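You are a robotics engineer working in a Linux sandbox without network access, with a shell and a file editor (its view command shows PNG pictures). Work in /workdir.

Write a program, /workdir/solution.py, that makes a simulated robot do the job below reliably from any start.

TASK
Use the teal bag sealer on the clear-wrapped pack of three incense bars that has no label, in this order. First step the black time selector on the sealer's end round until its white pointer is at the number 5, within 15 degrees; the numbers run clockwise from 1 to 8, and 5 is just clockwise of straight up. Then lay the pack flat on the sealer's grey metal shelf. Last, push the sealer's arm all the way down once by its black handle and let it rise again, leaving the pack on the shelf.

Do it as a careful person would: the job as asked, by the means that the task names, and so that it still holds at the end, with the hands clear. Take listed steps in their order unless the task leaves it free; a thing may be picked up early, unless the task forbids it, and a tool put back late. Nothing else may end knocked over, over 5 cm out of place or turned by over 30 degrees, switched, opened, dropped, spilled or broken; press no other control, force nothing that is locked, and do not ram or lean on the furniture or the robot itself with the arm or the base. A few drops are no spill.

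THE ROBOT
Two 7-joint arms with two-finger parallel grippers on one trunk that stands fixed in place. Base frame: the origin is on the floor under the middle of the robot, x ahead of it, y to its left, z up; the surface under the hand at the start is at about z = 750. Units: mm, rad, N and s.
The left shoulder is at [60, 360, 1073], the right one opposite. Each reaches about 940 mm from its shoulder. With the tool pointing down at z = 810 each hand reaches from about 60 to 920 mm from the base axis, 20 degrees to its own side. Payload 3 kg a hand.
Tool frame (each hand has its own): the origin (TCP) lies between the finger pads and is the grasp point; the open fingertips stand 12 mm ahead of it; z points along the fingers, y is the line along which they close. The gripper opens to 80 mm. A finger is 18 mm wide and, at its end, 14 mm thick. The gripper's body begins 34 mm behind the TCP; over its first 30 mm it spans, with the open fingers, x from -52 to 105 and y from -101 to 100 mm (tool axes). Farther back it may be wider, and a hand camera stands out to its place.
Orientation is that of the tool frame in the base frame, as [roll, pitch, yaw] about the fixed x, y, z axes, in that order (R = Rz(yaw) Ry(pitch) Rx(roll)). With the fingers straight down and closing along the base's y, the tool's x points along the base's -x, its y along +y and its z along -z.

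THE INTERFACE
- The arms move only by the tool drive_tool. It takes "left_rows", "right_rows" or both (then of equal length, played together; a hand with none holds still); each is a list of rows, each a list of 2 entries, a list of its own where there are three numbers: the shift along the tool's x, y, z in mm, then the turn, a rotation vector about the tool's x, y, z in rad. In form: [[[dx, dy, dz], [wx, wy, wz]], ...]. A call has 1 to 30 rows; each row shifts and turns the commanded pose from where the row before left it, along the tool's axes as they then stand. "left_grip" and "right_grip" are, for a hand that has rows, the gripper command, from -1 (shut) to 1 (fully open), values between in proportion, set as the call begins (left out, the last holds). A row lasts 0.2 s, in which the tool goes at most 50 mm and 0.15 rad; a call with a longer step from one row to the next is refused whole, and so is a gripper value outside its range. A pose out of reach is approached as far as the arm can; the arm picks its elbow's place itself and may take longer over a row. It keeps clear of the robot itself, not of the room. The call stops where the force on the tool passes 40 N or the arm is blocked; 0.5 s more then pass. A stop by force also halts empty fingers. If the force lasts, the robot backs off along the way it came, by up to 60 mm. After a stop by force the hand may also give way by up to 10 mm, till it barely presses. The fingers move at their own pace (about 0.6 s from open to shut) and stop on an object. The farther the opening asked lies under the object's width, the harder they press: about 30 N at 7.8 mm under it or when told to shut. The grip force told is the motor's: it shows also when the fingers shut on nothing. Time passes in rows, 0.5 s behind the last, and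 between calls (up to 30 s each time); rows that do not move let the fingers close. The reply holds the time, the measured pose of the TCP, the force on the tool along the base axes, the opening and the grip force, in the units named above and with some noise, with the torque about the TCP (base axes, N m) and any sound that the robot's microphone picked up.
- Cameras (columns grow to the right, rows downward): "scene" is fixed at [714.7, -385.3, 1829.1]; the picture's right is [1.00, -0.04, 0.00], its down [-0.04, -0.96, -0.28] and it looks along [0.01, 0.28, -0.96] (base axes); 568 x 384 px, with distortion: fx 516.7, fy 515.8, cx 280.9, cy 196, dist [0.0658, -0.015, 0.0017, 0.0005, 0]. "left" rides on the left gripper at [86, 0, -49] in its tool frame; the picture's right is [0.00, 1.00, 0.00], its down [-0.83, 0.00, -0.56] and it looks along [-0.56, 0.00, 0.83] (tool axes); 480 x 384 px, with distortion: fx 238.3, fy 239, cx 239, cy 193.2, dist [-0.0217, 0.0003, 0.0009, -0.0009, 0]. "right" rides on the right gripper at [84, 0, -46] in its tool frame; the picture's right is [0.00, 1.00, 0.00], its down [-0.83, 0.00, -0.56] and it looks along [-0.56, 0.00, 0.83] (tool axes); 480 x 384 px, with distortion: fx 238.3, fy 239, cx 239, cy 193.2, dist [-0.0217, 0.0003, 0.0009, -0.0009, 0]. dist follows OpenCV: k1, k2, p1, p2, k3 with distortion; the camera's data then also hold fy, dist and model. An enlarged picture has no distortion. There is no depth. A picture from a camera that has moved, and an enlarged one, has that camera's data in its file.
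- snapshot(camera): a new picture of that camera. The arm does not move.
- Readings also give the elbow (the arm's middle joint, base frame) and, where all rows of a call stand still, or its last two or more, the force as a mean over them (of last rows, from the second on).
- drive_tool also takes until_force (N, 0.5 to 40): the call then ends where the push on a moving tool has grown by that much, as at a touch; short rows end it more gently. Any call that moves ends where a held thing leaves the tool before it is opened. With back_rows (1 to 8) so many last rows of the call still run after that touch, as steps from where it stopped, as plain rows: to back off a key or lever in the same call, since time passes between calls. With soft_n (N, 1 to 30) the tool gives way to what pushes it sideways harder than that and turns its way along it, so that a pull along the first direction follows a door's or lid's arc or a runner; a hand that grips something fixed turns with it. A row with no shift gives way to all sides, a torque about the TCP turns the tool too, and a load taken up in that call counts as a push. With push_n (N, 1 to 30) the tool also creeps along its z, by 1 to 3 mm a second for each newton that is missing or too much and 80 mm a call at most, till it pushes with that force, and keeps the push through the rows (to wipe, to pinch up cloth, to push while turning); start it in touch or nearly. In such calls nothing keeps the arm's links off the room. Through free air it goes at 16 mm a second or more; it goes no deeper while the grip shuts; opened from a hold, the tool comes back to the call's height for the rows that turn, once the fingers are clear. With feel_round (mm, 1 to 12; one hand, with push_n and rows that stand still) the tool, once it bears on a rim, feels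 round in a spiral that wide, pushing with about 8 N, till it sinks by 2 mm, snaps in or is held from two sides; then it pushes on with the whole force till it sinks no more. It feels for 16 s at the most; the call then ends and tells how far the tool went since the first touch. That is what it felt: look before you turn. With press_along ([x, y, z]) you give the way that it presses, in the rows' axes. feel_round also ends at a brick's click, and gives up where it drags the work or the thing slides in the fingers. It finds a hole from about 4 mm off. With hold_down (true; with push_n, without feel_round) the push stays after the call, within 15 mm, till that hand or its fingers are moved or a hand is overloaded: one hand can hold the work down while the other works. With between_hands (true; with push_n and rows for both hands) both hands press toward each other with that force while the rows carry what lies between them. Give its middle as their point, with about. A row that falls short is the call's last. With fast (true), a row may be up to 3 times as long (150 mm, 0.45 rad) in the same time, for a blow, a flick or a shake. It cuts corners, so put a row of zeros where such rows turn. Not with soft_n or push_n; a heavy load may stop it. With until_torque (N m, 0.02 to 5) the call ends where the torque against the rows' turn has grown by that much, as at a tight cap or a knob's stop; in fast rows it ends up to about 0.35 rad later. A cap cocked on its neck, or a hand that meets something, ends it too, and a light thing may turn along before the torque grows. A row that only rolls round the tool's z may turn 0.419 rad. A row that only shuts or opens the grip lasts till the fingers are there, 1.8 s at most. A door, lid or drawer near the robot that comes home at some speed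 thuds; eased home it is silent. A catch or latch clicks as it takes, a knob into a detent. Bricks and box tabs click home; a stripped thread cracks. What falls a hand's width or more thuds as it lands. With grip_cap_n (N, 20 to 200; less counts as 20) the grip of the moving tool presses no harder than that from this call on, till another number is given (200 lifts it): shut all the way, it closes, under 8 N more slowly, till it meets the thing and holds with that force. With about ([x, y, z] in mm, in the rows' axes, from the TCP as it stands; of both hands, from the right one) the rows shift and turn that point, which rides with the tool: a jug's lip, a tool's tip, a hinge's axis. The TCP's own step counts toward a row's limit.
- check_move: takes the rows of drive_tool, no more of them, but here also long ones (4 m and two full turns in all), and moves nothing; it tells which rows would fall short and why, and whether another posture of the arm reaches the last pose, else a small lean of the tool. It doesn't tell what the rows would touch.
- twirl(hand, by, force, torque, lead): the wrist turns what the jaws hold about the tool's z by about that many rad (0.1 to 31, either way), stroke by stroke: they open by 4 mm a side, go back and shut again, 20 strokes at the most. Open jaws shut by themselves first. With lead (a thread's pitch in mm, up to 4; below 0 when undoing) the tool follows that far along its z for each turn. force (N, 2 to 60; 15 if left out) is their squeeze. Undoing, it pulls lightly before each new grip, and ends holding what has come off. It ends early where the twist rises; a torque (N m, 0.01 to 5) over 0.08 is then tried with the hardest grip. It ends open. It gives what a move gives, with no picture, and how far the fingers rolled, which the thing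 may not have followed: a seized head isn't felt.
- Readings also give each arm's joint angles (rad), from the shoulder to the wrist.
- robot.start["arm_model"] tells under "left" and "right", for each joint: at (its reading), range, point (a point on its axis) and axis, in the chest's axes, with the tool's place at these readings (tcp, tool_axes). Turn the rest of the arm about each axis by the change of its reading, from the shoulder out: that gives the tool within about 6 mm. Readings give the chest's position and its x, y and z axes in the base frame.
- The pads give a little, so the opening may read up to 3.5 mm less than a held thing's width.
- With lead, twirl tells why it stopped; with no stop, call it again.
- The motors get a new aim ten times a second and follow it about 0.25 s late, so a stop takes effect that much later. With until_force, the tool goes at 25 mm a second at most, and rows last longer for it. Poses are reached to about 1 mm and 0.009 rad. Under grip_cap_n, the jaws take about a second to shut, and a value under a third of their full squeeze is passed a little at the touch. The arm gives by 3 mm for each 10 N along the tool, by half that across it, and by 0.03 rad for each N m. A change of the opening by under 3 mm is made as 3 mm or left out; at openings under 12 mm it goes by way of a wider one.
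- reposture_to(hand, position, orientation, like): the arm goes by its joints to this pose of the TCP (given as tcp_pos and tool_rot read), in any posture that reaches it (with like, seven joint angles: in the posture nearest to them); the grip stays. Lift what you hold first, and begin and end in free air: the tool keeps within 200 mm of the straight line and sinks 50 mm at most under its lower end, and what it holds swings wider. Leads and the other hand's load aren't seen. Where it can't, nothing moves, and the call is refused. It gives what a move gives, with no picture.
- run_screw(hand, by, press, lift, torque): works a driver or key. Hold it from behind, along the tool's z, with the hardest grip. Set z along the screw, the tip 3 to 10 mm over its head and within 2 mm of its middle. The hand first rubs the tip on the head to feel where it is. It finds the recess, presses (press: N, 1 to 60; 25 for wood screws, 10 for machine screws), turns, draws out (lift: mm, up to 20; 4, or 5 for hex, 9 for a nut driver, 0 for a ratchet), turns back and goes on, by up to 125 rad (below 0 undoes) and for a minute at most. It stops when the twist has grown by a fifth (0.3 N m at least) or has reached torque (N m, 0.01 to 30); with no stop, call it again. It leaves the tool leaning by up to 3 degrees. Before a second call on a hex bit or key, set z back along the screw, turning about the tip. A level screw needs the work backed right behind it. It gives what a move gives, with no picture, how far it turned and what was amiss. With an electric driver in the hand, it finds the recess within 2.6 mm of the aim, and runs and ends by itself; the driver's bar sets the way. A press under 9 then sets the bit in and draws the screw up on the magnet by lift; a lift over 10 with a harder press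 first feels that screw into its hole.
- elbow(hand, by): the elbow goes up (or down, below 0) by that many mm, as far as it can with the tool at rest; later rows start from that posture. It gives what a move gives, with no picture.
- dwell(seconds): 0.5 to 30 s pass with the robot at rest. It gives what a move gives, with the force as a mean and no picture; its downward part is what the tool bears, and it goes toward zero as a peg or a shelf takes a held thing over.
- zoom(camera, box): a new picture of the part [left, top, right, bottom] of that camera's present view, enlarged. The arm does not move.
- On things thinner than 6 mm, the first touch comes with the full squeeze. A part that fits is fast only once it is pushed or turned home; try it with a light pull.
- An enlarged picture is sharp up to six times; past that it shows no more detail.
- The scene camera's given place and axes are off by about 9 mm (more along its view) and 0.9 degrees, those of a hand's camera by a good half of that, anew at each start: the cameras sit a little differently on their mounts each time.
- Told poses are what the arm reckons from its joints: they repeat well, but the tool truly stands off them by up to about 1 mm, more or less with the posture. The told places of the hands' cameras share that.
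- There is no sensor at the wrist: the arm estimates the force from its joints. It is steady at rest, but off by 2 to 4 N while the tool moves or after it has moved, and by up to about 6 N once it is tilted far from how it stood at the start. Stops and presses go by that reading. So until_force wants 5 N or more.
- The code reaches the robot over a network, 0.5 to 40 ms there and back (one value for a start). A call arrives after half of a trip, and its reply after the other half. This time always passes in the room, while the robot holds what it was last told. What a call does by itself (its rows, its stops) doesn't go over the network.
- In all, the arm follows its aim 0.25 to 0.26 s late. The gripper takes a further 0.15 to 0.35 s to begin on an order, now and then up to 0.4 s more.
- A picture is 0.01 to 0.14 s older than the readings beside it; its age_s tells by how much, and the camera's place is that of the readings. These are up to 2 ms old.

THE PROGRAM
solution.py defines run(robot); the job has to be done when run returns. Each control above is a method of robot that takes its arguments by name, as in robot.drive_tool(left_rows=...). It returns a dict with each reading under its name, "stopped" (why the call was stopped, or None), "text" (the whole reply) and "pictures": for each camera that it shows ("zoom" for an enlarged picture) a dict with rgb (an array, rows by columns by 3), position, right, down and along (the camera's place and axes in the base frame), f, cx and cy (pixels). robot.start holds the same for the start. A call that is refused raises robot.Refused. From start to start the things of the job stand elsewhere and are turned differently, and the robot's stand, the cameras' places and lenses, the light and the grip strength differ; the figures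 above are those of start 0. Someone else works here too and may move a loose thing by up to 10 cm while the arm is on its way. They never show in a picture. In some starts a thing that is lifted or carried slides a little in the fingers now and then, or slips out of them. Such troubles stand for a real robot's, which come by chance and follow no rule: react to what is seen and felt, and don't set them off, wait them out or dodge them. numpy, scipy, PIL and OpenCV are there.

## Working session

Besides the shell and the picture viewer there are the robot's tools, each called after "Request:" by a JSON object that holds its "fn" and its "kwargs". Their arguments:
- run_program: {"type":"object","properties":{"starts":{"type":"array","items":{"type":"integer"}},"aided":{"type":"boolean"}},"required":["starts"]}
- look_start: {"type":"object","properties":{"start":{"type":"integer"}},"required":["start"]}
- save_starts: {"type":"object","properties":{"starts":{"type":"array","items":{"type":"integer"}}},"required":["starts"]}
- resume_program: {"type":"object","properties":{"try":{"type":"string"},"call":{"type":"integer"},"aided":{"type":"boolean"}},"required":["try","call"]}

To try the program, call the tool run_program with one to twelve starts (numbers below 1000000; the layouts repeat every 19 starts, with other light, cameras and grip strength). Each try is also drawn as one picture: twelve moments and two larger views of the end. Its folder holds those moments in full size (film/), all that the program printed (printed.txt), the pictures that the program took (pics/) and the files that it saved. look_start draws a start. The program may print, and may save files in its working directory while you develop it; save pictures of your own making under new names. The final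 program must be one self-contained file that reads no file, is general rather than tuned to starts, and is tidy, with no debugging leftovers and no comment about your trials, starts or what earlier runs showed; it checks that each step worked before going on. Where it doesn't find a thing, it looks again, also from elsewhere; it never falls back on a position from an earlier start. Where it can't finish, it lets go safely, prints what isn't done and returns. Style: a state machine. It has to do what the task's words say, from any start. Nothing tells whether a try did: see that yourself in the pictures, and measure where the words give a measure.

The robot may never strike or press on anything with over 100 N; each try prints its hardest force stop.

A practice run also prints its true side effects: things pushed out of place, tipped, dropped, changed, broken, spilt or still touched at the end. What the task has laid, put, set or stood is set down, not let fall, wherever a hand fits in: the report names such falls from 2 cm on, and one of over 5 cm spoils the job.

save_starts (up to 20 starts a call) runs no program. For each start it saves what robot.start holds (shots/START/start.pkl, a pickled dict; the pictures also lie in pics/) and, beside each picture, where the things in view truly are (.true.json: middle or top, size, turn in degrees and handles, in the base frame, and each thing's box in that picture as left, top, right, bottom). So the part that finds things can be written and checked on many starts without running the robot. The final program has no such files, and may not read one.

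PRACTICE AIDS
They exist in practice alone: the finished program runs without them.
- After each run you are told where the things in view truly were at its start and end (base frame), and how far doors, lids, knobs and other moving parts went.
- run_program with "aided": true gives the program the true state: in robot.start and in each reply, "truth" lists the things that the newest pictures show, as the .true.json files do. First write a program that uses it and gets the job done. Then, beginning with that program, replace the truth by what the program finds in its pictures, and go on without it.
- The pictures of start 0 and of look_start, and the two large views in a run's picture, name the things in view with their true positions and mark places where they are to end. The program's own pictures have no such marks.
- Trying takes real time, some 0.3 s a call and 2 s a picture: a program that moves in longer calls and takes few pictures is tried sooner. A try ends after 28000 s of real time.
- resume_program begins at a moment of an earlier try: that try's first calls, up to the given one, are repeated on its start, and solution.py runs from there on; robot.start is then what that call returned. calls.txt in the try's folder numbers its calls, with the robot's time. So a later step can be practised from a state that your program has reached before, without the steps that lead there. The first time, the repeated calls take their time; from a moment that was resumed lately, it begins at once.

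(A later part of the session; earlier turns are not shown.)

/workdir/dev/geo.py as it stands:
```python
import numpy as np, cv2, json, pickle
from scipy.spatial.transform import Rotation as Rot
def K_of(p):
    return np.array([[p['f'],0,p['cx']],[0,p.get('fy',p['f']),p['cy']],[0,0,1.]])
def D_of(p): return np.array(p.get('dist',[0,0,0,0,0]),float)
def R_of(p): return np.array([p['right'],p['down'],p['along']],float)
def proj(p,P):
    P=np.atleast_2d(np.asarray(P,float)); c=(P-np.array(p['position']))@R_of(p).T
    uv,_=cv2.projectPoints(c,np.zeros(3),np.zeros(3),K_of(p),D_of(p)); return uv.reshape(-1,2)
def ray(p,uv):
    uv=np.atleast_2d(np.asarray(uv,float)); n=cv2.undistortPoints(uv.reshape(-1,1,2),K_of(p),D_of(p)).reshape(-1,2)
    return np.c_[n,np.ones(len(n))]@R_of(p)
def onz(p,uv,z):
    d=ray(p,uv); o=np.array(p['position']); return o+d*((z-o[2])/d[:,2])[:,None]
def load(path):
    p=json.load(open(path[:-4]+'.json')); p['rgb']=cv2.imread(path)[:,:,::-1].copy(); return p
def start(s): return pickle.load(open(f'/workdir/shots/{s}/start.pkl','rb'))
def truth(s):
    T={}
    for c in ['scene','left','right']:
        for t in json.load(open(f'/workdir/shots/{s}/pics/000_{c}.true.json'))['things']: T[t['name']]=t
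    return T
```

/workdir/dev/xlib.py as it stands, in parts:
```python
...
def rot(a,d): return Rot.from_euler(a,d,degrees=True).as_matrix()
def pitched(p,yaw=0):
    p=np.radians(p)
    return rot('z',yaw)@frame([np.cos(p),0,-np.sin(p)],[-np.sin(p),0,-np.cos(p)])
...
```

Request:
{"fn": "run_program", "kwargs": {"starts": [9,14,7], "aided": true}}

```text
start 9: the program ran to its end; ended at 50 s after 53 calls; force stops 0; side effects: sealer arm was not taken as far as it goes; picture: runs/006_start9/film.png
truly, at the start (base frame, mm): sealer time dial middle [542.0, -310.0, 783.0], turned to 38.6 degrees (shut 0.0, open 270.0); unlabelled incense pack middle [399.0, 9.0, 756.0], turned -79.0 degrees; sealer shelf top [685.0, -205.0, 812.0], turned -90.0 degrees; sealer arm middle [704.0, -310.0, 917.0], turned to -0.0 degrees (shut 0.0, open 30.0)
truly, at the end (base frame, mm): sealer time dial middle [542.0, -310.0, 783.0], turned to 154.9 degrees (shut 0.0, open 270.0); unlabelled incense pack middle [399.0, 9.0, 756.0], turned -79.0 degrees; sealer shelf top [685.0, -205.0, 812.0], turned -90.0 degrees; sealer arm middle [704.0, -310.0, 917.0], turned to -0.0 degrees (shut 0.0, open 30.0); new cellophane bag middle [438.0, -75.0, 750.0]; packing tape roll middle [387.0, 129.0, 774.0], turned -90.0 degrees; new cellophane bag middle [438.0, -155.0, 750.0]; pino incense bar middle [710.0, 135.0, 756.0], turned -92.0 degrees; pino incense bar middle [730.0, 75.0, 756.0], turned -91.0 degrees; pino incense bar middle [729.0, 89.0, 756.0], turned -91.0 degrees; pino incense bar middle [709.0, 151.0, 756.0], turned -92.0 degrees; sheet of paper middle [410.0, 362.0, 750.0], its own corners [[258.0, 461.0, 750.0], [367.0, 185.0, 750.0],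 [563.0, 263.0, 750.0], [453.0, 539.0, 750.0]], 100% lying open; pino label slip middle [727.0, 142.0, 763.0], its own corners [[704.0, 160.0, 763.0], [703.0, 126.0, 763.0], [751.0, 124.0, 763.0], [752.0, 158.0, 763.0]], 100% lying open; pino label slip middle [748.0, 82.0, 762.0], its own corners [[724.0, 98.0, 762.0], [723.0, 66.0, 762.0], [771.0, 65.0, 762.0], [772.0, 97.0, 762.0]], 100% lying open; dusty pino bag middle [742.0, 141.0, 757.0]; dusty pino bag middle [763.0, 82.0, 757.0]
truly, parts that move: sealer time dial turns from 0 (shut) to 270 (open) degrees: 38.6 at the start, 38.5 to 154.9 on the way, 154.9 at the end; sealer arm turns from 0 (shut) to 30 (open) degrees: -0 at the start, -0 to -0 on the way, -0 at the end
[ 266. -181. 1252.] q [0.82, 0.75, -0.35, 2.1, 2.21, -0.42, -1.78]  
turn t=37.6 r [ 531.9 -310.6  785.1] err [ 0.4 -0.2  0.1] 0.003 F [1.5, -1.4, 0.2] w 23.0 36.3 el [ 266. -335. 1325.] q [0.05, 0.44, 0.18, 2.34, 1.93, 0.05, -1.69]  
grip t=38.7 r [ 531.9 -310.6  785.1] err [ 0.4 -0.2  0.1] 0.003 F [0.3, 0.8, -0.2] w 40.0 0.0 el [ 266. -335. 1325.] q [0.05, 0.44, 0.18, 2.34, 1.93, 0.05, -1.69]  
154.9 [549.0, -310.0, 783.0]
E t=40.0 r [ 489.7 -309.4  823.8] err [0.7 0.6 0.8] 0.004 F [0.0, 0.7, -0.7] w 40.0 0.0 el [ 227. -299. 1347.] q [0.36, 0.32, -0.02, 2.41, 2.2, -0.13, -1.88]  
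F t=44.1 r [ 459.7 -309.8 1042.4] err [ 0.7  0.2 -0.6] 0.004 F [-1.3, 0.1, 0.4] w 80.0 0.1 el [  -4. -152. 1316.] q [2.19, 0.85, -2.15, 2.58, 0.78, 1.14, -0.47]  
pack [399.   9. 756.] -79.0
{'stopped': None, 'text': 'every row is in reach', 'every row is in reach': '', 'pictures': {}}
{'stopped': None, 'text': 'right hand would fall short: row 1 (row 1: the arm is stretched; short by 218.0 mm and 0.017 rad; no clear posture reaches the last pose from here)', 'right hand would fall short': 'row 1 (row 1: the arm is stretched; short by 218.0 mm and 0.017 rad; no clear posture reaches the last pose from here)', 'pictures': {}}
{'stopped': None, 'text': 'right hand would fall short: row 1 (row 1: joint 2, 7 at its end (1 is at the shoulder); short by 65.0 mm and 0.436 rad; another posture of the arm reaches the last pose)', 'right hand would fall short': 'row 1 (row 1: joint 2, 7 at its end (1 is at the shoulder); short by 65.0 mm and 0.436 rad; another posture of the arm reaches the last pose)', 'pictures': {}}
P300 t=46.2 r [ 359.   -34.6 1055. ] err [ 0.6  0.6 -1. ] 0.008 F [-0.7, 0.0, 0.2] w 80.0 0.0 el [-127. -187. 1277.] q [2.69, 0.99, -2.03, 2.49, 0.99, 1.22, -0.71]  
pack [399.0, 9.0, 756.0] -79.0 tape [387.0, 129.0, 774.0]
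P200 t=47.4 r [379.4 -12.7 955.5] err [ 0.7  0.4 -0.5] 0.003 F [-0.7, -1.7, 0.3] w 80.0 0.1 el [ -85. -153. 1280.] q [2.51, 0.89, -1.69, 2.48, 1.17, 0.99, -0.78]  
pack [399.0, 9.0, 756.0] -79.0 tape [387.0, 129.0, 774.0]
P120 t=48.4 r [386.9  -5.1 874.7] err [ 1.4  0.6 -1.3] 0.004 F [-0.7, -0.6, 0.6] w 80.0 0.0 el [ -55. -118. 1260.] q [2.33, 0.9, -1.41, 2.45, 1.36, 0.85, -0.88]  
pack [399.0, 9.0, 756.0] -79.0 tape [387.0, 129.0, 774.0]
P70 t=50.1 r [386.3  -5.2 825.9] err [ 0.8  0.5 -0.1] 0.002 F [0.1, -0.6, 0.0] w 80.0 0.1 el [ -41.  -98. 1240.] q [2.22, 0.93, -1.25, 2.42, 1.49, 0.8, -0.95]  
pack [399.0, 9.0, 756.0] -79.0 tape [387.0, 129.0, 774.0]

start 14: the program ran to its end; ended at 45 s after 52 calls; force stops 0; side effects: sealer arm was not taken as far as it goes; picture: runs/006_start14/film.png
truly, at the start (base frame, mm): sealer time dial middle [779.0, 341.0, 783.0], turned to 38.6 degrees (shut 0.0, open 270.0); unlabelled incense pack middle [538.0, 584.0, 756.0], turned -36.0 degrees; sealer shelf top [806.0, 516.0, 812.0], turned -45.0 degrees; sealer arm middle [894.0, 455.0, 917.0], turned to -0.0 degrees (shut 0.0, open 30.0); packing tape roll middle [359.0, 542.0, 774.0], turned -45.0 degrees
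truly, at the end (base frame, mm): sealer time dial middle [779.0, 341.0, 783.0], turned to 154.5 degrees (shut 0.0, open 270.0); unlabelled incense pack middle [538.0, 584.0, 756.0], turned -36.0 degrees; sealer shelf top [806.0, 516.0, 812.0], turned -45.0 degrees; sealer arm middle [894.0, 455.0, 917.0], turned to -0.0 degrees (shut 0.0, open 30.0); new cellophane bag middle [539.0, 433.0, 750.0]; packing tape roll middle [359.0, 542.0, 774.0], turned -45.0 degrees; pino incense bar middle [640.0, 746.0, 756.0], turned -46.0 degrees; pino incense bar middle [584.0, 774.0, 756.0], turned -47.0 degrees; pino incense bar middle [629.0, 755.0, 756.0], turned -46.0 degrees; pino incense bar middle [571.0, 784.0, 756.0], turned -47.0 degrees; new cellophane bag middle [596.0, 377.0, 750.0]; pino label slip middle [647.0, 763.0, 762.0], its own corners [[619.0, 758.0, 762.0], [641.0, 735.0, 762.0], [676.0, 769.0, 762.0], [653.0, 792.0, 762.0]], 100% lying open; pino label slip middle [591.0, 792.0, 763.0], its own corners [[562.0, 788.0, 763.0], [585.0, 763.0, 763.0], [620.0, 796.0, 763.0], [597.0, 820.0, 763.0]], 100% lying open; dusty pino bag middle [601.0, 801.0, 757.0]; dusty pino bag middle [658.0, 774.0, 757.0]; pino incense bar middle [551.0, 840.0, 756.0], turned -42.0 degrees
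truly, parts that move: sealer time dial turns from 0 (shut) to 270 (open) degrees: 38.6 at the start, 38.5 to 154.5 on the way, 154.5 at the end; sealer arm turns from 0 (shut) to 30 (open) degrees: -0 at the start, -0 to -0 on the way, -0 at the end
 26.2 el [ 351.  391. 1218.] q [-0.12, 0.86, 0.04, 1.79, -0.8, -0.11, 1.59]  
turn t=35.2 l [773.2 333.3 785.1] err [ 0.3 -0.   0.1] 0.006 F [-1.6, 0.5, 0.2] w 23.4 25.9 el [ 357.  355. 1209.] q [-0.03, 0.89, 0.16, 1.5, -0.74, 0.8, 1.35]  
grip t=36.4 l [773.4 333.1 786. ] err [ 0.5 -0.2  1. ] 0.006 F [-0.6, 0.2, 0.1] w 40.4 0.1 el [ 357.  354. 1209.] q [-0.02, 0.89, 0.15, 1.5, -0.74, 0.81, 1.35]  
154.5 [785.0, 346.0, 783.0]
E t=37.6 l [743.  304.  822.8] err [ 0.4  0.4 -0.2] 0.006 F [0.7, 1.2, -0.8] w 40.4 0.2 el [ 325.  361. 1263.] q [-0.06, 0.7, 0.17, 1.78, -0.76, 0.55, 1.48]  
F t=39.1 l [ 721.9  282.3 1042.7] err [ 0.5 -0.1 -0.3] 0.006 F [2.4, 0.7, 0.1] w 80.0 0.0 el [ 250.  373. 1338.] q [-0.26, 0.38, 0.45, 1.68, -0.26, 1.08, 1.06]  
pack [538. 584. 756.] -36.0
{'stopped': None, 'text': 'every row is in reach', 'every row is in reach': '', 'pictures': {}}
{'stopped': None, 'text': 'left hand would fall short: row 1 (row 1: the arm is stretched; short by 267.0 mm and 0.436 rad; no clear posture reaches the last pose from here)', 'left hand would fall short': 'row 1 (row 1: the arm is stretched; short by 267.0 mm and 0.436 rad; no clear posture reaches the last pose from here)', 'pictures': {}}
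{'stopped': None, 'text': 'left hand would fall short: row 1 (row 1: joint 2, 7 at its end (1 is at the shoulder); short by 67.0 mm and 0.471 rad; another posture of the arm reaches the last pose)', 'left hand would fall short': 'row 1 (row 1: joint 2, 7 at its end (1 is at the shoulder); short by 67.0 mm and 0.471 rad; another posture of the arm reaches the last pose)', 'pictures': {}}
P300 t=41.5 l [ 484.   559.6 1055.9] err [ 0.3  1.1 -0.1] 0.007 F [0.3, -0.2, -0.9] w 80.0 0.1 el [  53.  339. 1399.] q [-0.6, -0.31, 0.16, 2.49, 0.08, 0.78, -0.06]  
pack [538.0, 584.0, 756.0] -36.0 tape [359.0, 542.0, 774.0]
P200 t=42.7 l [512.3 572.1 955.6] err [ 1.5  0.8 -0.4] 0.004 F [0.2, -0.7, 1.2] w 80.0 0.1 el [ 126.  389. 1392.] q [-0.61, -0.03, 0.17, 2.5, 0.02, 0.5, -0.01]  
pack [538.0, 584.0, 756.0] -36.0 tape [359.0, 542.0, 774.0]
P120 t=43.7 l [520.5 576.3 876.3] err [0.6 0.8 0.3] 0.004 F [-0.8, -0.4, 0.3] w 80.0 0.2 el [ 181.  427. 1369.] q [-0.59, 0.18, 0.14, 2.49, -0.07, 0.3, 0.05]  
pack [538.0, 584.0, 756.0] -36.0 tape [359.0, 542.0, 774.0]
P70 t=44.6 l [521.4 575.1 825.7] err [ 1.5 -0.4 -0.3] 0.004 F [-0.1, 0.6, 0.6] w 80.0 0.1 el [ 216.  447. 1347.] q [-0.55, 0.32, 0.09, 2.47, -0.12, 0.18, 0.09]  
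pack [538.0, 584.0, 756.0] -36.0 tape [359.0, 542.0, 774.0]

start 7: the program ran to its end; ended at 49 s after 53 calls; force stops 0; side effects: sealer arm was not taken as far as it goes; picture: runs/006_start7/film.png
truly, at the start (base frame, mm): sealer time dial middle [742.0, -360.0, 783.0], turned to 38.6 degrees (shut 0.0, open 270.0); unlabelled incense pack middle [753.0, 14.0, 756.0], turned 1.0 degrees; sealer shelf top [885.0, -255.0, 812.0], turned -90.0 degrees; sealer arm middle [904.0, -360.0, 917.0], turned to -0.0 degrees (shut 0.0, open 30.0); packing tape roll middle [587.0, 79.0, 774.0], turned -90.0 degrees
truly, at the end (base frame, mm): sealer time dial middle [742.0, -360.0, 783.0], turned to 155.6 degrees (shut 0.0, open 270.0); unlabelled incense pack middle [753.0, 14.0, 756.0], turned 1.0 degrees; sealer shelf top [885.0, -255.0, 812.0], turned -90.0 degrees; sealer arm middle [904.0, -360.0, 917.0], turned to -0.0 degrees (shut 0.0, open 30.0); packing tape roll middle [587.0, 79.0, 774.0], turned -90.0 degrees; new cellophane bag middle [638.0, -125.0, 750.0]; pino incense bar middle [910.0, 85.0, 756.0], turned -92.0 degrees; pino incense bar middle [930.0, 25.0, 756.0], turned -91.0 degrees; pino incense bar middle [929.0, 40.0, 756.0], turned -91.0 degrees; pino incense bar middle [909.0, 101.0, 756.0], turned -92.0 degrees; pino label slip middle [927.0, 92.0, 763.0], its own corners [[904.0, 110.0, 763.0], [903.0, 76.0, 763.0], [951.0, 74.0, 763.0], [952.0, 108.0, 763.0]], 100% lying open; pino label slip middle [947.0, 32.0, 762.0], its own corners [[924.0, 48.0, 762.0], [923.0, 16.0, 762.0], [971.0, 16.0, 762.0], [972.0, 48.0, 762.0]], 100% lying open; dusty pino bag middle [942.0, 92.0, 757.0]; dusty pino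 bag middle [963.0, 32.0, 757.0]; new cellophane bag middle [638.0, -205.0, 750.0]; pino incense bar middle [933.0, 155.0, 756.0], turned -87.0 degrees
truly, parts that move: sealer time dial turns from 0 (shut) to 270 (open) degrees: 38.6 at the start, 38.6 to 155.6 on the way, 155.6 at the end; sealer arm turns from 0 (shut) to 30 (open) degrees: -0 at the start, -0 to -0 on the way, -0 at the end
, 1.3, 0.1] w 23.2 27.2 el [ 329. -415. 1250.] q [-0.29, 0.75, 0.29, 1.94, 0.18, 0.14, -0.24]  
grip t=38.5 r [ 732.6 -361.   785.1] err [ 0.1 -0.6  0.1] 0.003 F [0.1, 0.2, -0.2] w 40.2 0.0 el [ 329. -414. 1250.] q [-0.29, 0.75, 0.29, 1.94, 0.18, 0.14, -0.24]  
155.6 [749.0, -360.0, 783.0]
E t=39.9 r [ 689.7 -360.9  823.3] err [-0.3 -0.9  0.3] 0.003 F [1.4, -1.6, -1.3] w 40.2 0.0 el [ 296. -353. 1298.] q [0.04, 0.55, -0.03, 2.14, 0.09, 0.1, -0.06]  
F t=41.6 r [ 659.3 -360.9 1043. ] err [-0.7 -0.9  0. ] 0.004 F [2.3, -0.7, -1.3] w 80.0 0.1 el [ 184. -357. 1375.] q [0.08, 0.13, -0.09, 2.0, 0.02, 0.92, -0.01]  
pack [753.  14. 756.] 1.0
{'stopped': None, 'text': 'every row is in reach', 'every row is in reach': '', 'pictures': {}}
{'stopped': None, 'text': 'right hand would fall short: row 1 (row 1: the arm is stretched; short by 251.0 mm and 0.035 rad; no clear posture reaches the last pose from here)', 'right hand would fall short': 'row 1 (row 1: the arm is stretched; short by 251.0 mm and 0.035 rad; no clear posture reaches the last pose from here)', 'pictures': {}}
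{'stopped': None, 'text': 'right hand would fall short: row 1 (row 1: joint 7 at its end (1 is at the shoulder); short by 94.0 mm and 0.559 rad; no clear posture reaches the last pose from here; it does with the tool turned by [0.262, -0.454, 0.0] rad about the base axes)', 'right hand would fall short': 'row 1 (row 1: joint 7 at its end (1 is at the shoulder); short by 94.0 mm and 0.559 rad; no clear posture reaches the last pose from here; it does with the tool turned by [0.262, -0.454, 0.0] rad about the base axes)', 'pictures': {}}
P300 t=44.5 r [ 700.5  -15.5 1055.3] err [ 0.3 -1.  -0.7] 0.007 F [-0.8, 0.6, -1.6] w 80.0 0.1 el [ 259. -268. 1315.] q [0.38, 0.48, 0.14, 1.49, -0.08, 1.0, 0.05]  
pack [753.0, 14.0, 756.0] 1.0 tape [587.0, 79.0, 774.0]
P200 t=46.4 r [727.9  -1.  955.9] err [ 1.3 -0.8 -0.1] 0.001 F [1.3, -1.1, -1.0] w 80.0 0.0 el [ 299. -249. 1267.] q [0.39, 0.68, 0.13, 1.42, -0.11, 0.87, 0.05]  
pack [753.0, 14.0, 756.0] 1.0 tape [587.0, 79.0, 774.0]
P120 t=47.5 r [735.8   4.1 875.5] err [ 0.4 -0.4 -0.5] 0.001 F [0.6, -0.7, 0.6] w 80.0 0.0 el [ 321. -238. 1227.] q [0.4, 0.83, 0.12, 1.39, -0.12, 0.76, 0.06]  
pack [753.0, 14.0, 756.0] 1.0 tape [587.0, 79.0, 774.0]
P70 t=48.6 r [736.5   3.8 825.4] err [ 1.1 -0.7 -0.6] 0.001 F [2.0, 0.1, 0.1] w 80.0 0.0 el [ 332. -232. 1201.] q [0.41, 0.92, 0.11, 1.37, -0.13, 0.69, 0.06]  
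pack [753.0, 14.0, 756.0] 1.0 tape [587.0, 79.0, 774.0]
```

```bash
cd /workdir; for s in 9 14 7; do echo; grep -v '^{\|^pack\|^P\|^grip' runs/006_start$s/printed.txt | sed 's/ w [0-9.]* [0-9.]*//' | cut -c1-190 | head -19; done; ls runs/006_start9
```

```text
park t=2.4 l [ 450.1  399.9 1199.7] err [ 0.1 -0.1 -0.3] 0.004 F [-0.9, 1.1, -0.6] el [ -30.  406. 1384.] q [0.25, -0.56, -0.27, 2.26, -0.14, 1.42, 0.03]  
A t=3.7 r [ 458.8 -309.2 1083. ] err [-0.2  0.8  0. ] 0.005 F [-0.6, -0.8, -0.5] el [ -21. -356. 1389.] q [0.04, -0.51, 0.09, 2.56, 0.03, 1.0, 0.1]  
B t=5.1 r [ 468.9 -309.6  934.1] err [-0.1  0.4  1.1] 0.004 F [-0.6, -0.4, -1.3] el [  65. -347. 1399.] q [-0.03, -0.24, 0.17, 2.89, -0.05, 0.14, 0.18]  
C0 t=7.1 r [ 495.  -334.7  823.1] err [0.4 0.7 0.1] 0.009 F [0.1, 1.2, 1.2] el [ 208. -307. 1359.] q [0.48, 0.25, -0.26, 2.56, 1.66, 0.13, -1.83]  
C1 t=9.5 r [ 495.2 -283.9  823.1] err [0.6 0.7 0.1] 0.002 F [-0.4, -0.5, -1.2] el [ 246. -279. 1329.] q [0.37, 0.41, 0.1, 2.33, 2.07, -0.36, -1.23]  
C2 t=11.1 r [ 489.  -316.9  822.9] err [0.  1.4 0.8] 0.005 F [-1.7, 1.4, 0.0] el [ 204. -305. 1361.] q [0.5, 0.24, -0.25, 2.55, 1.84, 0.16, -1.51]  
C3 t=13.1 r [ 489.1 -291.5  819.6] err [0.1 0.3 1. ] 0.001 F [-1.7, -1.3, -0.3] el [ 239. -200. 1294.] q [0.81, 0.58, -0.23, 2.28, 2.06, -0.52, -1.6]  
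 t=14.3 r [ 506.9 -307.8  784.7] err [ 0.4  1.3 -0.1] 0.003 F [-1.0, 0.1, -1.3] el [ 257. -185. 1266.] q [0.81, 0.69, -0.28, 2.24, 1.98, -0.44, -1.51]  
 t=15.5 r [ 531.6 -308.8  784.9] err [0.1 0.3 0.1] 0.003 F [-1.5, 0.7, -0.6] el [ 275. -200. 1259.] q [0.7, 0.71, -0.21, 2.14, 2.01, -0.48, -1.61]  
turn t=19.7 r [ 531.4 -310.6  785.2] err [-0.1 -0.2  0.2] 0.007 F [1.4, -2.2, 0.7] el [ 254. -293. 1327.] q [0.4, 0.43, -0.17, 2.38, 1.89, 0.18, -1.57]  
77.5 [549.0, -310.0, 783.0]
back t=24.7 r [ 532.  -308.7  785.1] err [0.5 0.4 0.3] 0.007 F [-0.4, -0.3, -1.2] el [ 270. -190. 1257.] q [0.76, 0.72, -0.28, 2.14, 2.06, -0.45, -1.64]  
turn t=28.9 r [ 531.7 -310.6  785.4] err [ 0.2 -0.2  0.4] 0.004 F [0.6, -2.3, -0.5] el [ 259. -308. 1327.] q [0.27, 0.42, -0.03, 2.37, 1.89, 0.12, -1.59]  
116.2 [549.0, -310.0, 783.0]
back t=33.1 r [ 532.1 -309.1  784.8] err [ 0.6 -0.   0. ] 0.003 F [-0.7, 0.1, -0.2] el [ 266. -181. 1252.] q [0.82, 0.75, -0.35, 2.1, 2.21, -0.42, -1.78]  
turn t=37.6 r [ 531.9 -310.6  785.1] err [ 0.4 -0.2  0.1] 0.003 F [1.5, -1.4, 0.2] el [ 266. -335. 1325.] q [0.05, 0.44, 0.18, 2.34, 1.93, 0.05, -1.69]  
154.9 [549.0, -310.0, 783.0]
E t=40.0 r [ 489.7 -309.4  823.8] err [0.7 0.6 0.8] 0.004 F [0.0, 0.7, -0.7] el [ 227. -299. 1347.] q [0.36, 0.32, -0.02, 2.41, 2.2, -0.13, -1.88]  
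F t=44.1 r [ 459.7 -309.8 1042.4] err [ 0.7  0.2 -0.6] 0.004 F [-1.3, 0.1, 0.4] el [  -4. -152. 1316.] q [2.19, 0.85, -2.15, 2.58, 0.78, 1.14, -0.47]  

A t=2.6 l [ 721.7  282.8 1083.8] err [0.3 0.4 0.8] 0.006 F [0.4, -1.0, 1.1] el [ 242.  359. 1344.] q [-0.14, 0.34, 0.32, 1.61, -0.19, 1.17, 1.02]  
B t=3.9 l [728.4 289.3 933.9] err [-0.  -0.1  0.9] 0.001 F [-0.8, -1.0, 1.5] el [ 272.  348. 1321.] q [-0.01, 0.46, 0.17, 1.87, -0.57, 0.69, 1.34]  
C0 t=5.5 l [765.1 289.7 823.3] err [0.6 0.1 0.3] 0.006 F [0.8, 0.0, 1.1] el [ 340.  327. 1237.] q [0.1, 0.79, 0.07, 1.57, -0.56, 0.79, 1.77]  
C1 t=7.9 l [729.1 325.1 823.9] err [ 0.5 -0.4  0.9] 0.006 F [-0.2, 1.0, 0.8] el [ 315.  389. 1275.] q [-0.18, 0.65, 0.21, 1.92, -0.79, 0.34, 1.04]  
C2 t=9.5 l [748.4 299.1 822.3] err [-0.1  1.4  0.2] 0.004 F [-0.7, -0.3, 0.7] el [ 336.  333. 1245.] q [0.06, 0.76, 0.11, 1.62, -0.67, 0.83, 1.38]  
C3 t=11.5 l [730.2 315.9 819.4] err [ 0.5 -0.5  0.8] 0.003 F [0.8, -2.5, 0.1] el [ 325.  363. 1264.] q [0.01, 0.69, -0.07, 2.0, -0.79, -0.18, 1.66]  
 t=12.7 l [754.4 317.2 785.4] err [0.1 0.6 0.6] 0.003 F [0.4, -1.7, 0.3] el [ 347.  366. 1229.] q [-0.01, 0.82, -0.05, 1.87, -0.76, -0.17, 1.63]  
 t=13.8 l [772.3 334.6 785.4] err [0.3 0.3 0.6] 0.002 F [-2.0, -0.9, 0.0] el [ 351.  390. 1219.] q [-0.12, 0.85, 0.04, 1.8, -0.77, -0.11, 1.57]  
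turn t=18.1 l [773.7 333.5 785.5] err [0.8 0.2 0.5] 0.006 F [3.3, 0.0, 1.7] el [ 357.  350. 1209.] q [0.0, 0.89, 0.12, 1.51, -0.72, 0.8, 1.35]  
77.1 [785.0, 346.0, 783.0]
back t=22.4 l [772.4 334.9 785.5] err [0.4 0.6 0.7] 0.003 F [-0.3, -1.0, 0.5] el [ 351.  391. 1218.] q [-0.12, 0.86, 0.05, 1.8, -0.79, -0.11, 1.58]  
turn t=26.9 l [773.7 333.2 785.3] err [ 0.8 -0.1  0.3] 0.001 F [4.4, 0.6, 1.6] el [ 357.  351. 1208.] q [-0.01, 0.89, 0.13, 1.5, -0.72, 0.81, 1.35]  
115.9 [785.0, 346.0, 783.0]
back t=30.8 l [772.5 334.3 784.7] err [ 0.5  0.  -0.1] 0.004 F [0.4, -1.9, -0.2] el [ 351.  391. 1218.] q [-0.12, 0.86, 0.04, 1.79, -0.8, -0.11, 1.59]  
turn t=35.2 l [773.2 333.3 785.1] err [ 0.3 -0.   0.1] 0.006 F [-1.6, 0.5, 0.2] el [ 357.  355. 1209.] q [-0.03, 0.89, 0.16, 1.5, -0.74, 0.8, 1.35]  
154.5 [785.0, 346.0, 783.0]
E t=37.6 l [743.  304.  822.8] err [ 0.4  0.4 -0.2] 0.006 F [0.7, 1.2, -0.8] el [ 325.  361. 1263.] q [-0.06, 0.7, 0.17, 1.78, -0.76, 0.55, 1.48]  
F t=39.1 l [ 721.9  282.3 1042.7] err [ 0.5 -0.1 -0.3] 0.006 F [2.4, 0.7, 0.1] el [ 250.  373. 1338.] q [-0.26, 0.38, 0.45, 1.68, -0.26, 1.08, 1.06]  

park t=2.4 l [ 449.5  400.2 1200.6] err [-0.5  0.2  0.6] 0.004 F [0.6, -0.7, -0.8] el [ -30.  413. 1382.] q [0.29, -0.56, -0.31, 2.26, -0.16, 1.43, 0.05]  
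A t=4.4 r [ 659.8 -360.2 1084. ] err [-0.2 -0.2  1. ] 0.002 F [0.4, -2.1, 0.0] el [ 173. -361. 1379.] q [-0.04, 0.1, 0.04, 1.93, -0.0, 1.02, 0.01]  
B t=6.5 r [ 669.8 -360.2  932.8] err [-0.2 -0.2 -0.2] 0.003 F [1.5, -1.0, -0.1] el [ 222. -362. 1357.] q [-0.03, 0.26, 0.03, 2.24, -0.03, 0.29, 0.03]  
C0 t=8.2 r [ 695.5 -385.8  822.7] err [-0.1 -0.4 -0.3] 0.002 F [0.9, -1.4, -1.0] el [ 294. -424. 1291.] q [-0.37, 0.59, 0.32, 2.09, 0.05, 0.18, -0.62]  
C1 t=10.6 r [ 695.7 -334.7  823.2] err [ 0.1 -0.1  0.2] 0.003 F [2.5, -1.9, -0.2] el [ 292. -274. 1287.] q [0.49, 0.62, -0.41, 2.09, 0.18, 0.18, 0.45]  
C2 t=12.1 r [ 690.2 -367.6  822.4] err [0.2 0.7 0.3] 0.008 F [-1.1, -0.9, 0.2] el [ 294. -417. 1293.] q [-0.36, 0.59, 0.35, 2.13, 0.26, 0.12, -0.32]  
C3 t=14.1 r [ 690.1 -342.5  818.5] err [ 0.1 -0.7 -0.1] 0.006 F [1.2, -2.1, -1.4] el [ 277. -198. 1255.] q [0.86, 0.78, -0.77, 2.1, -0.1, 0.2, 0.32]  
 t=15.2 r [ 707.3 -359.3  785. ] err [-0.2 -0.2  0.2] 0.006 F [-0.4, -1.8, -2.1] el [ 304. -206. 1226.] q [0.75, 0.88, -0.7, 2.01, -0.08, 0.17, 0.31]  
 t=16.3 r [ 731.7 -359.7  784.9] err [-0.8 -0.6  0.1] 0.006 F [-0.2, -2.4, -1.6] el [ 315. -213. 1216.] q [0.7, 0.91, -0.68, 1.91, -0.08, 0.22, 0.29]  
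turn t=20.6 r [ 732.2 -360.7  784.8] err [-0.3 -0.3 -0.2] 0.004 F [0.3, 1.4, -1.0] el [ 329. -417. 1249.] q [-0.3, 0.75, 0.3, 1.94, 0.18, 0.14, -0.25]  
77.6 [750.0, -360.0, 783.0]
back t=24.6 r [ 732.1 -359.8  784.5] err [-0.4 -0.7 -0.3] 0.005 F [2.3, -1.4, -1.6] el [ 315. -214. 1216.] q [0.7, 0.91, -0.68, 1.92, -0.07, 0.21, 0.28]  
turn t=28.8 r [ 732.  -360.8  784.9] err [-0.5 -0.4 -0.1] 0.005 F [-0.9, 1.3, -0.7] el [ 329. -414. 1250.] q [-0.28, 0.75, 0.29, 1.94, 0.18, 0.14, -0.24]  
116.6 [749.0, -360.0, 783.0]
back t=32.9 r [ 732.6 -360.   785. ] err [ 0.1 -0.9  0.2] 0.005 F [1.1, -1.5, -1.4] el [ 314. -212. 1215.] q [0.7, 0.92, -0.68, 1.91, -0.07, 0.21, 0.29]  
turn t=37.3 r [ 732.6 -361.   785.1] err [ 0.1 -0.6  0.1] 0.003 F [0.5, 1.3, 0.1] el [ 329. -415. 1250.] q [-0.29, 0.75, 0.29, 1.94, 0.18, 0.14, -0.24]  
155.6 [749.0, -360.0, 783.0]
E t=39.9 r [ 689.7 -360.9  823.3] err [-0.3 -0.9  0.3] 0.003 F [1.4, -1.6, -1.3] el [ 296. -353. 1298.] q [0.04, 0.55, -0.03, 2.14, 0.09, 0.1, -0.06]  
F t=41.6 r [ 659.3 -360.9 1043. ] err [-0.7 -0.9  0. ] 0.004 F [2.3, -0.7, -1.3] el [ 184. -357. 1375.] q [0.08, 0.13, -0.09, 2.0, 0.02, 0.92, -0.01]  
calls.txt
film
film.png
pics
pics.pkl
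printed.txt
solution.py
```

View /workdir/runs/006_start9/film.png

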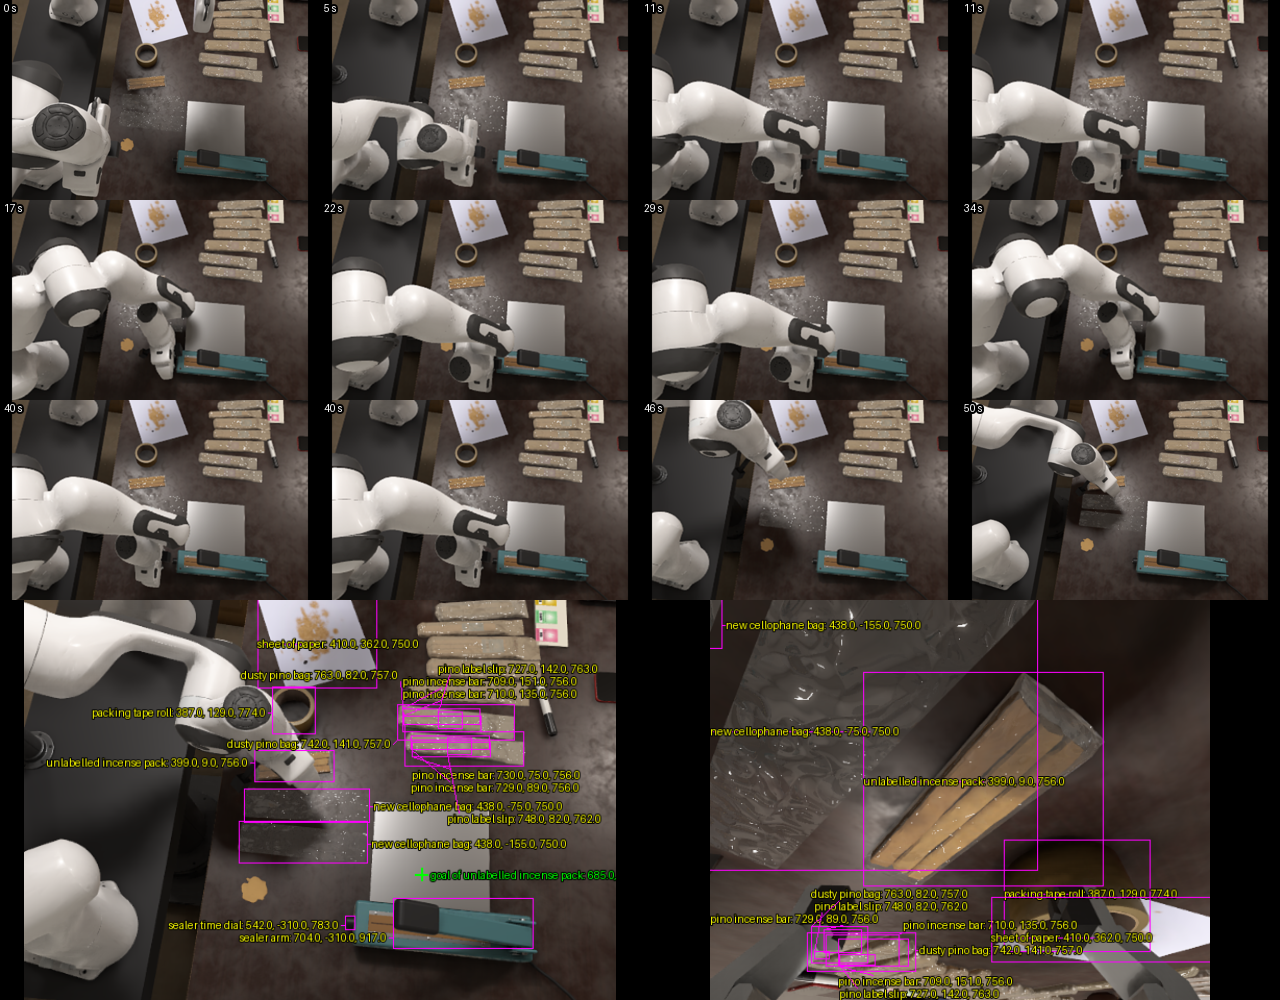

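```bash
cd /workdir/dev; cat > kin.py <<'EOF'
from geo import *
from xlib import rot,pitched
np.set_printoptions(precision=2,suppress=True,linewidth=200)
class Kin:
    def __init__(s,st,h):
        m=st['arm_model'][h]; c=np.array(st['chest position']); 
        s.at=np.array(m['at']);s.lo,s.hi=np.array(m['range']).T;s.pt=np.array(m['point'])+c;s.ax=np.array(m['axis']);s.ax/=np.linalg.norm(s.ax,axis=1)[:,None]
        s.tcp=np.array(m['tcp'])+c;s.R=np.array(m['tool_axes']).T
    def fk(s,q):
        Rs=Rot.from_rotvec(s.ax*(q-s.at)[:,None]).as_matrix();R=np.eye(3);t=np.zeros(3);P=[];A=[]
        for i in range(7):
            P.append(R@s.pt[i]+t);A.append(R@s.ax[i]);t=P[-1]-R@Rs[i]@s.pt[i];R=R@Rs[i]
        return R@s.tcp+t,R@s.R,np.array(P),np.array(A)
    def step(s,q,P,R,W=np.ones(7)):
        for _ in range(6):
            p,r,pts,A=s.fk(q);J=np.vstack([np.cross(A,p-pts).T/1000,A.T]);e=np.r_[(P-p)/1000,Rot.from_matrix(R@r.T).as_rotvec()]
            Jw=J*W;q=q+W*(Jw.T@np.linalg.solve(Jw@Jw.T+1e-6*np.eye(6),e));q=np.clip(q,s.lo,s.hi)
        return q
    def follow(s,q,P,R,n=25):
        p,r,_,_=s.fk(q);w=Rot.from_matrix(r.T@R).as_rotvec()
        for i in range(1,n+1): q=s.step(q,p+(P-p)*i/n,r@Rot.from_rotvec(w*i/n).as_matrix())
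        return q
if __name__=='__main__':
  for sn in (9,7):
    st=start(sn);k=Kin(st,'right');q=np.array(st['right_joint angles']);D=np.array(truth(sn)['sealer time dial']['pivot'])
    def view(t,p,yw=0,rl=0):
        M=rot('z',yw)@rot('x',rl); return D+M@np.array(t,float),M@pitched(p)
    seq=[view([-90,0,300],85),view([-80,0,150],70)]+[view([-60,0,40],70,a,b) for a,b in [(25,0),(-25,0),(0,12),(0,-27)]]+[view([-42.5,0,2],70,0,-27),view([-17.5,0,2],70,0,-27),view([-17.5,0,2],70,0,11.6)]
    for P,R in seq:
        q=k.follow(q,P,R);p,r,pts,_=k.fk(q);print(q,pts[3].round(),pts[4].round(),np.linalg.norm(p-P).round(1))
EOF
python3 kin.py; python3 - <<'EOF'
import pickle,cv2,numpy as np
rows=[]
for s in (9,14,7):
    P=pickle.load(open(f'/workdir/runs/006_start{s}/pics.pkl','rb'));d={t:p for t,p,_ in P}
    rows.append(np.hstack([d[t]['rgb'][:,:,::-1] for t in ('Az','Bz','C0z','C3z')]))
cv2.imwrite('/workdir/dev/m.png',np.vstack(rows))
EOF
```

```text
[ 0.04 -0.51  0.08  2.57  0.04  1.    0.1 ] [ -22. -356. 1389.] [ 354. -318. 1281.] 0.0
[-0.04 -0.24  0.17  2.89 -0.05  0.14  0.18] [  66. -346. 1399.] [ 317. -326. 1098.] 0.0
[ 0.45  0.25 -0.23  2.56  1.63  0.12 -1.81] [ 208. -309. 1359.] [ 412. -280. 1024.] 0.0
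[ 0.4   0.41  0.07  2.33  2.09 -0.34 -1.26] [ 244. -276. 1329.] [ 443. -168. 1008.] 0.0
[ 0.41  0.24 -0.17  2.55  1.84  0.15 -1.52] [ 207. -311. 1361.] [ 414. -272. 1029.] 0.0
[ 0.85  0.59 -0.27  2.27  2.09 -0.5  -1.62] [ 236. -194. 1292.] [ 422. -125.  953.] 0.0
[ 0.86  0.7  -0.33  2.23  2.03 -0.41 -1.55] [ 253. -179. 1264.] [ 434. -143.  918.] 0.0
[ 0.75  0.72 -0.26  2.13  2.06 -0.46 -1.65] [ 272. -193. 1257.] [ 468. -142.  920.] 0.0
[ 0.3   0.43 -0.07  2.37  1.89  0.13 -1.59] [ 258. -304. 1327.] [ 462. -263.  994.] 0.0
[-0.04  0.1   0.04  1.93 -0.    1.02  0.  ] [ 174. -361. 1379.] [ 554. -360. 1282.] 0.0
[-0.03  0.26  0.03  2.24 -0.03  0.29  0.02] [ 222. -363. 1357.] [ 517. -362. 1097.] 0.0
[-0.38  0.59  0.32  2.09  0.04  0.18 -0.61] [ 295. -425. 1291.] [ 549. -398.  993.] 0.0
[ 0.49  0.62 -0.41  2.09  0.18  0.19  0.45] [ 292. -275. 1287.] [ 548. -308.  990.] 0.0
[-0.37  0.59  0.36  2.13  0.27  0.13 -0.32] [ 294. -420. 1293.] [ 541. -376.  990.] 0.0
[ 0.86  0.79 -0.78  2.1  -0.1   0.19  0.32] [ 277. -197. 1255.] [ 541. -291.  979.] 0.0
[ 0.75  0.88 -0.71  2.01 -0.08  0.16  0.31] [ 304. -205. 1226.] [ 558. -308.  945.] 0.0
[ 0.7   0.91 -0.68  1.92 -0.07  0.21  0.29] [ 315. -213. 1216.] [ 582. -306.  944.] 0.0
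[-0.29  0.75  0.3   1.94  0.18  0.14 -0.25] [ 329. -415. 1249.] [ 581. -373.  951.] 0.0
```

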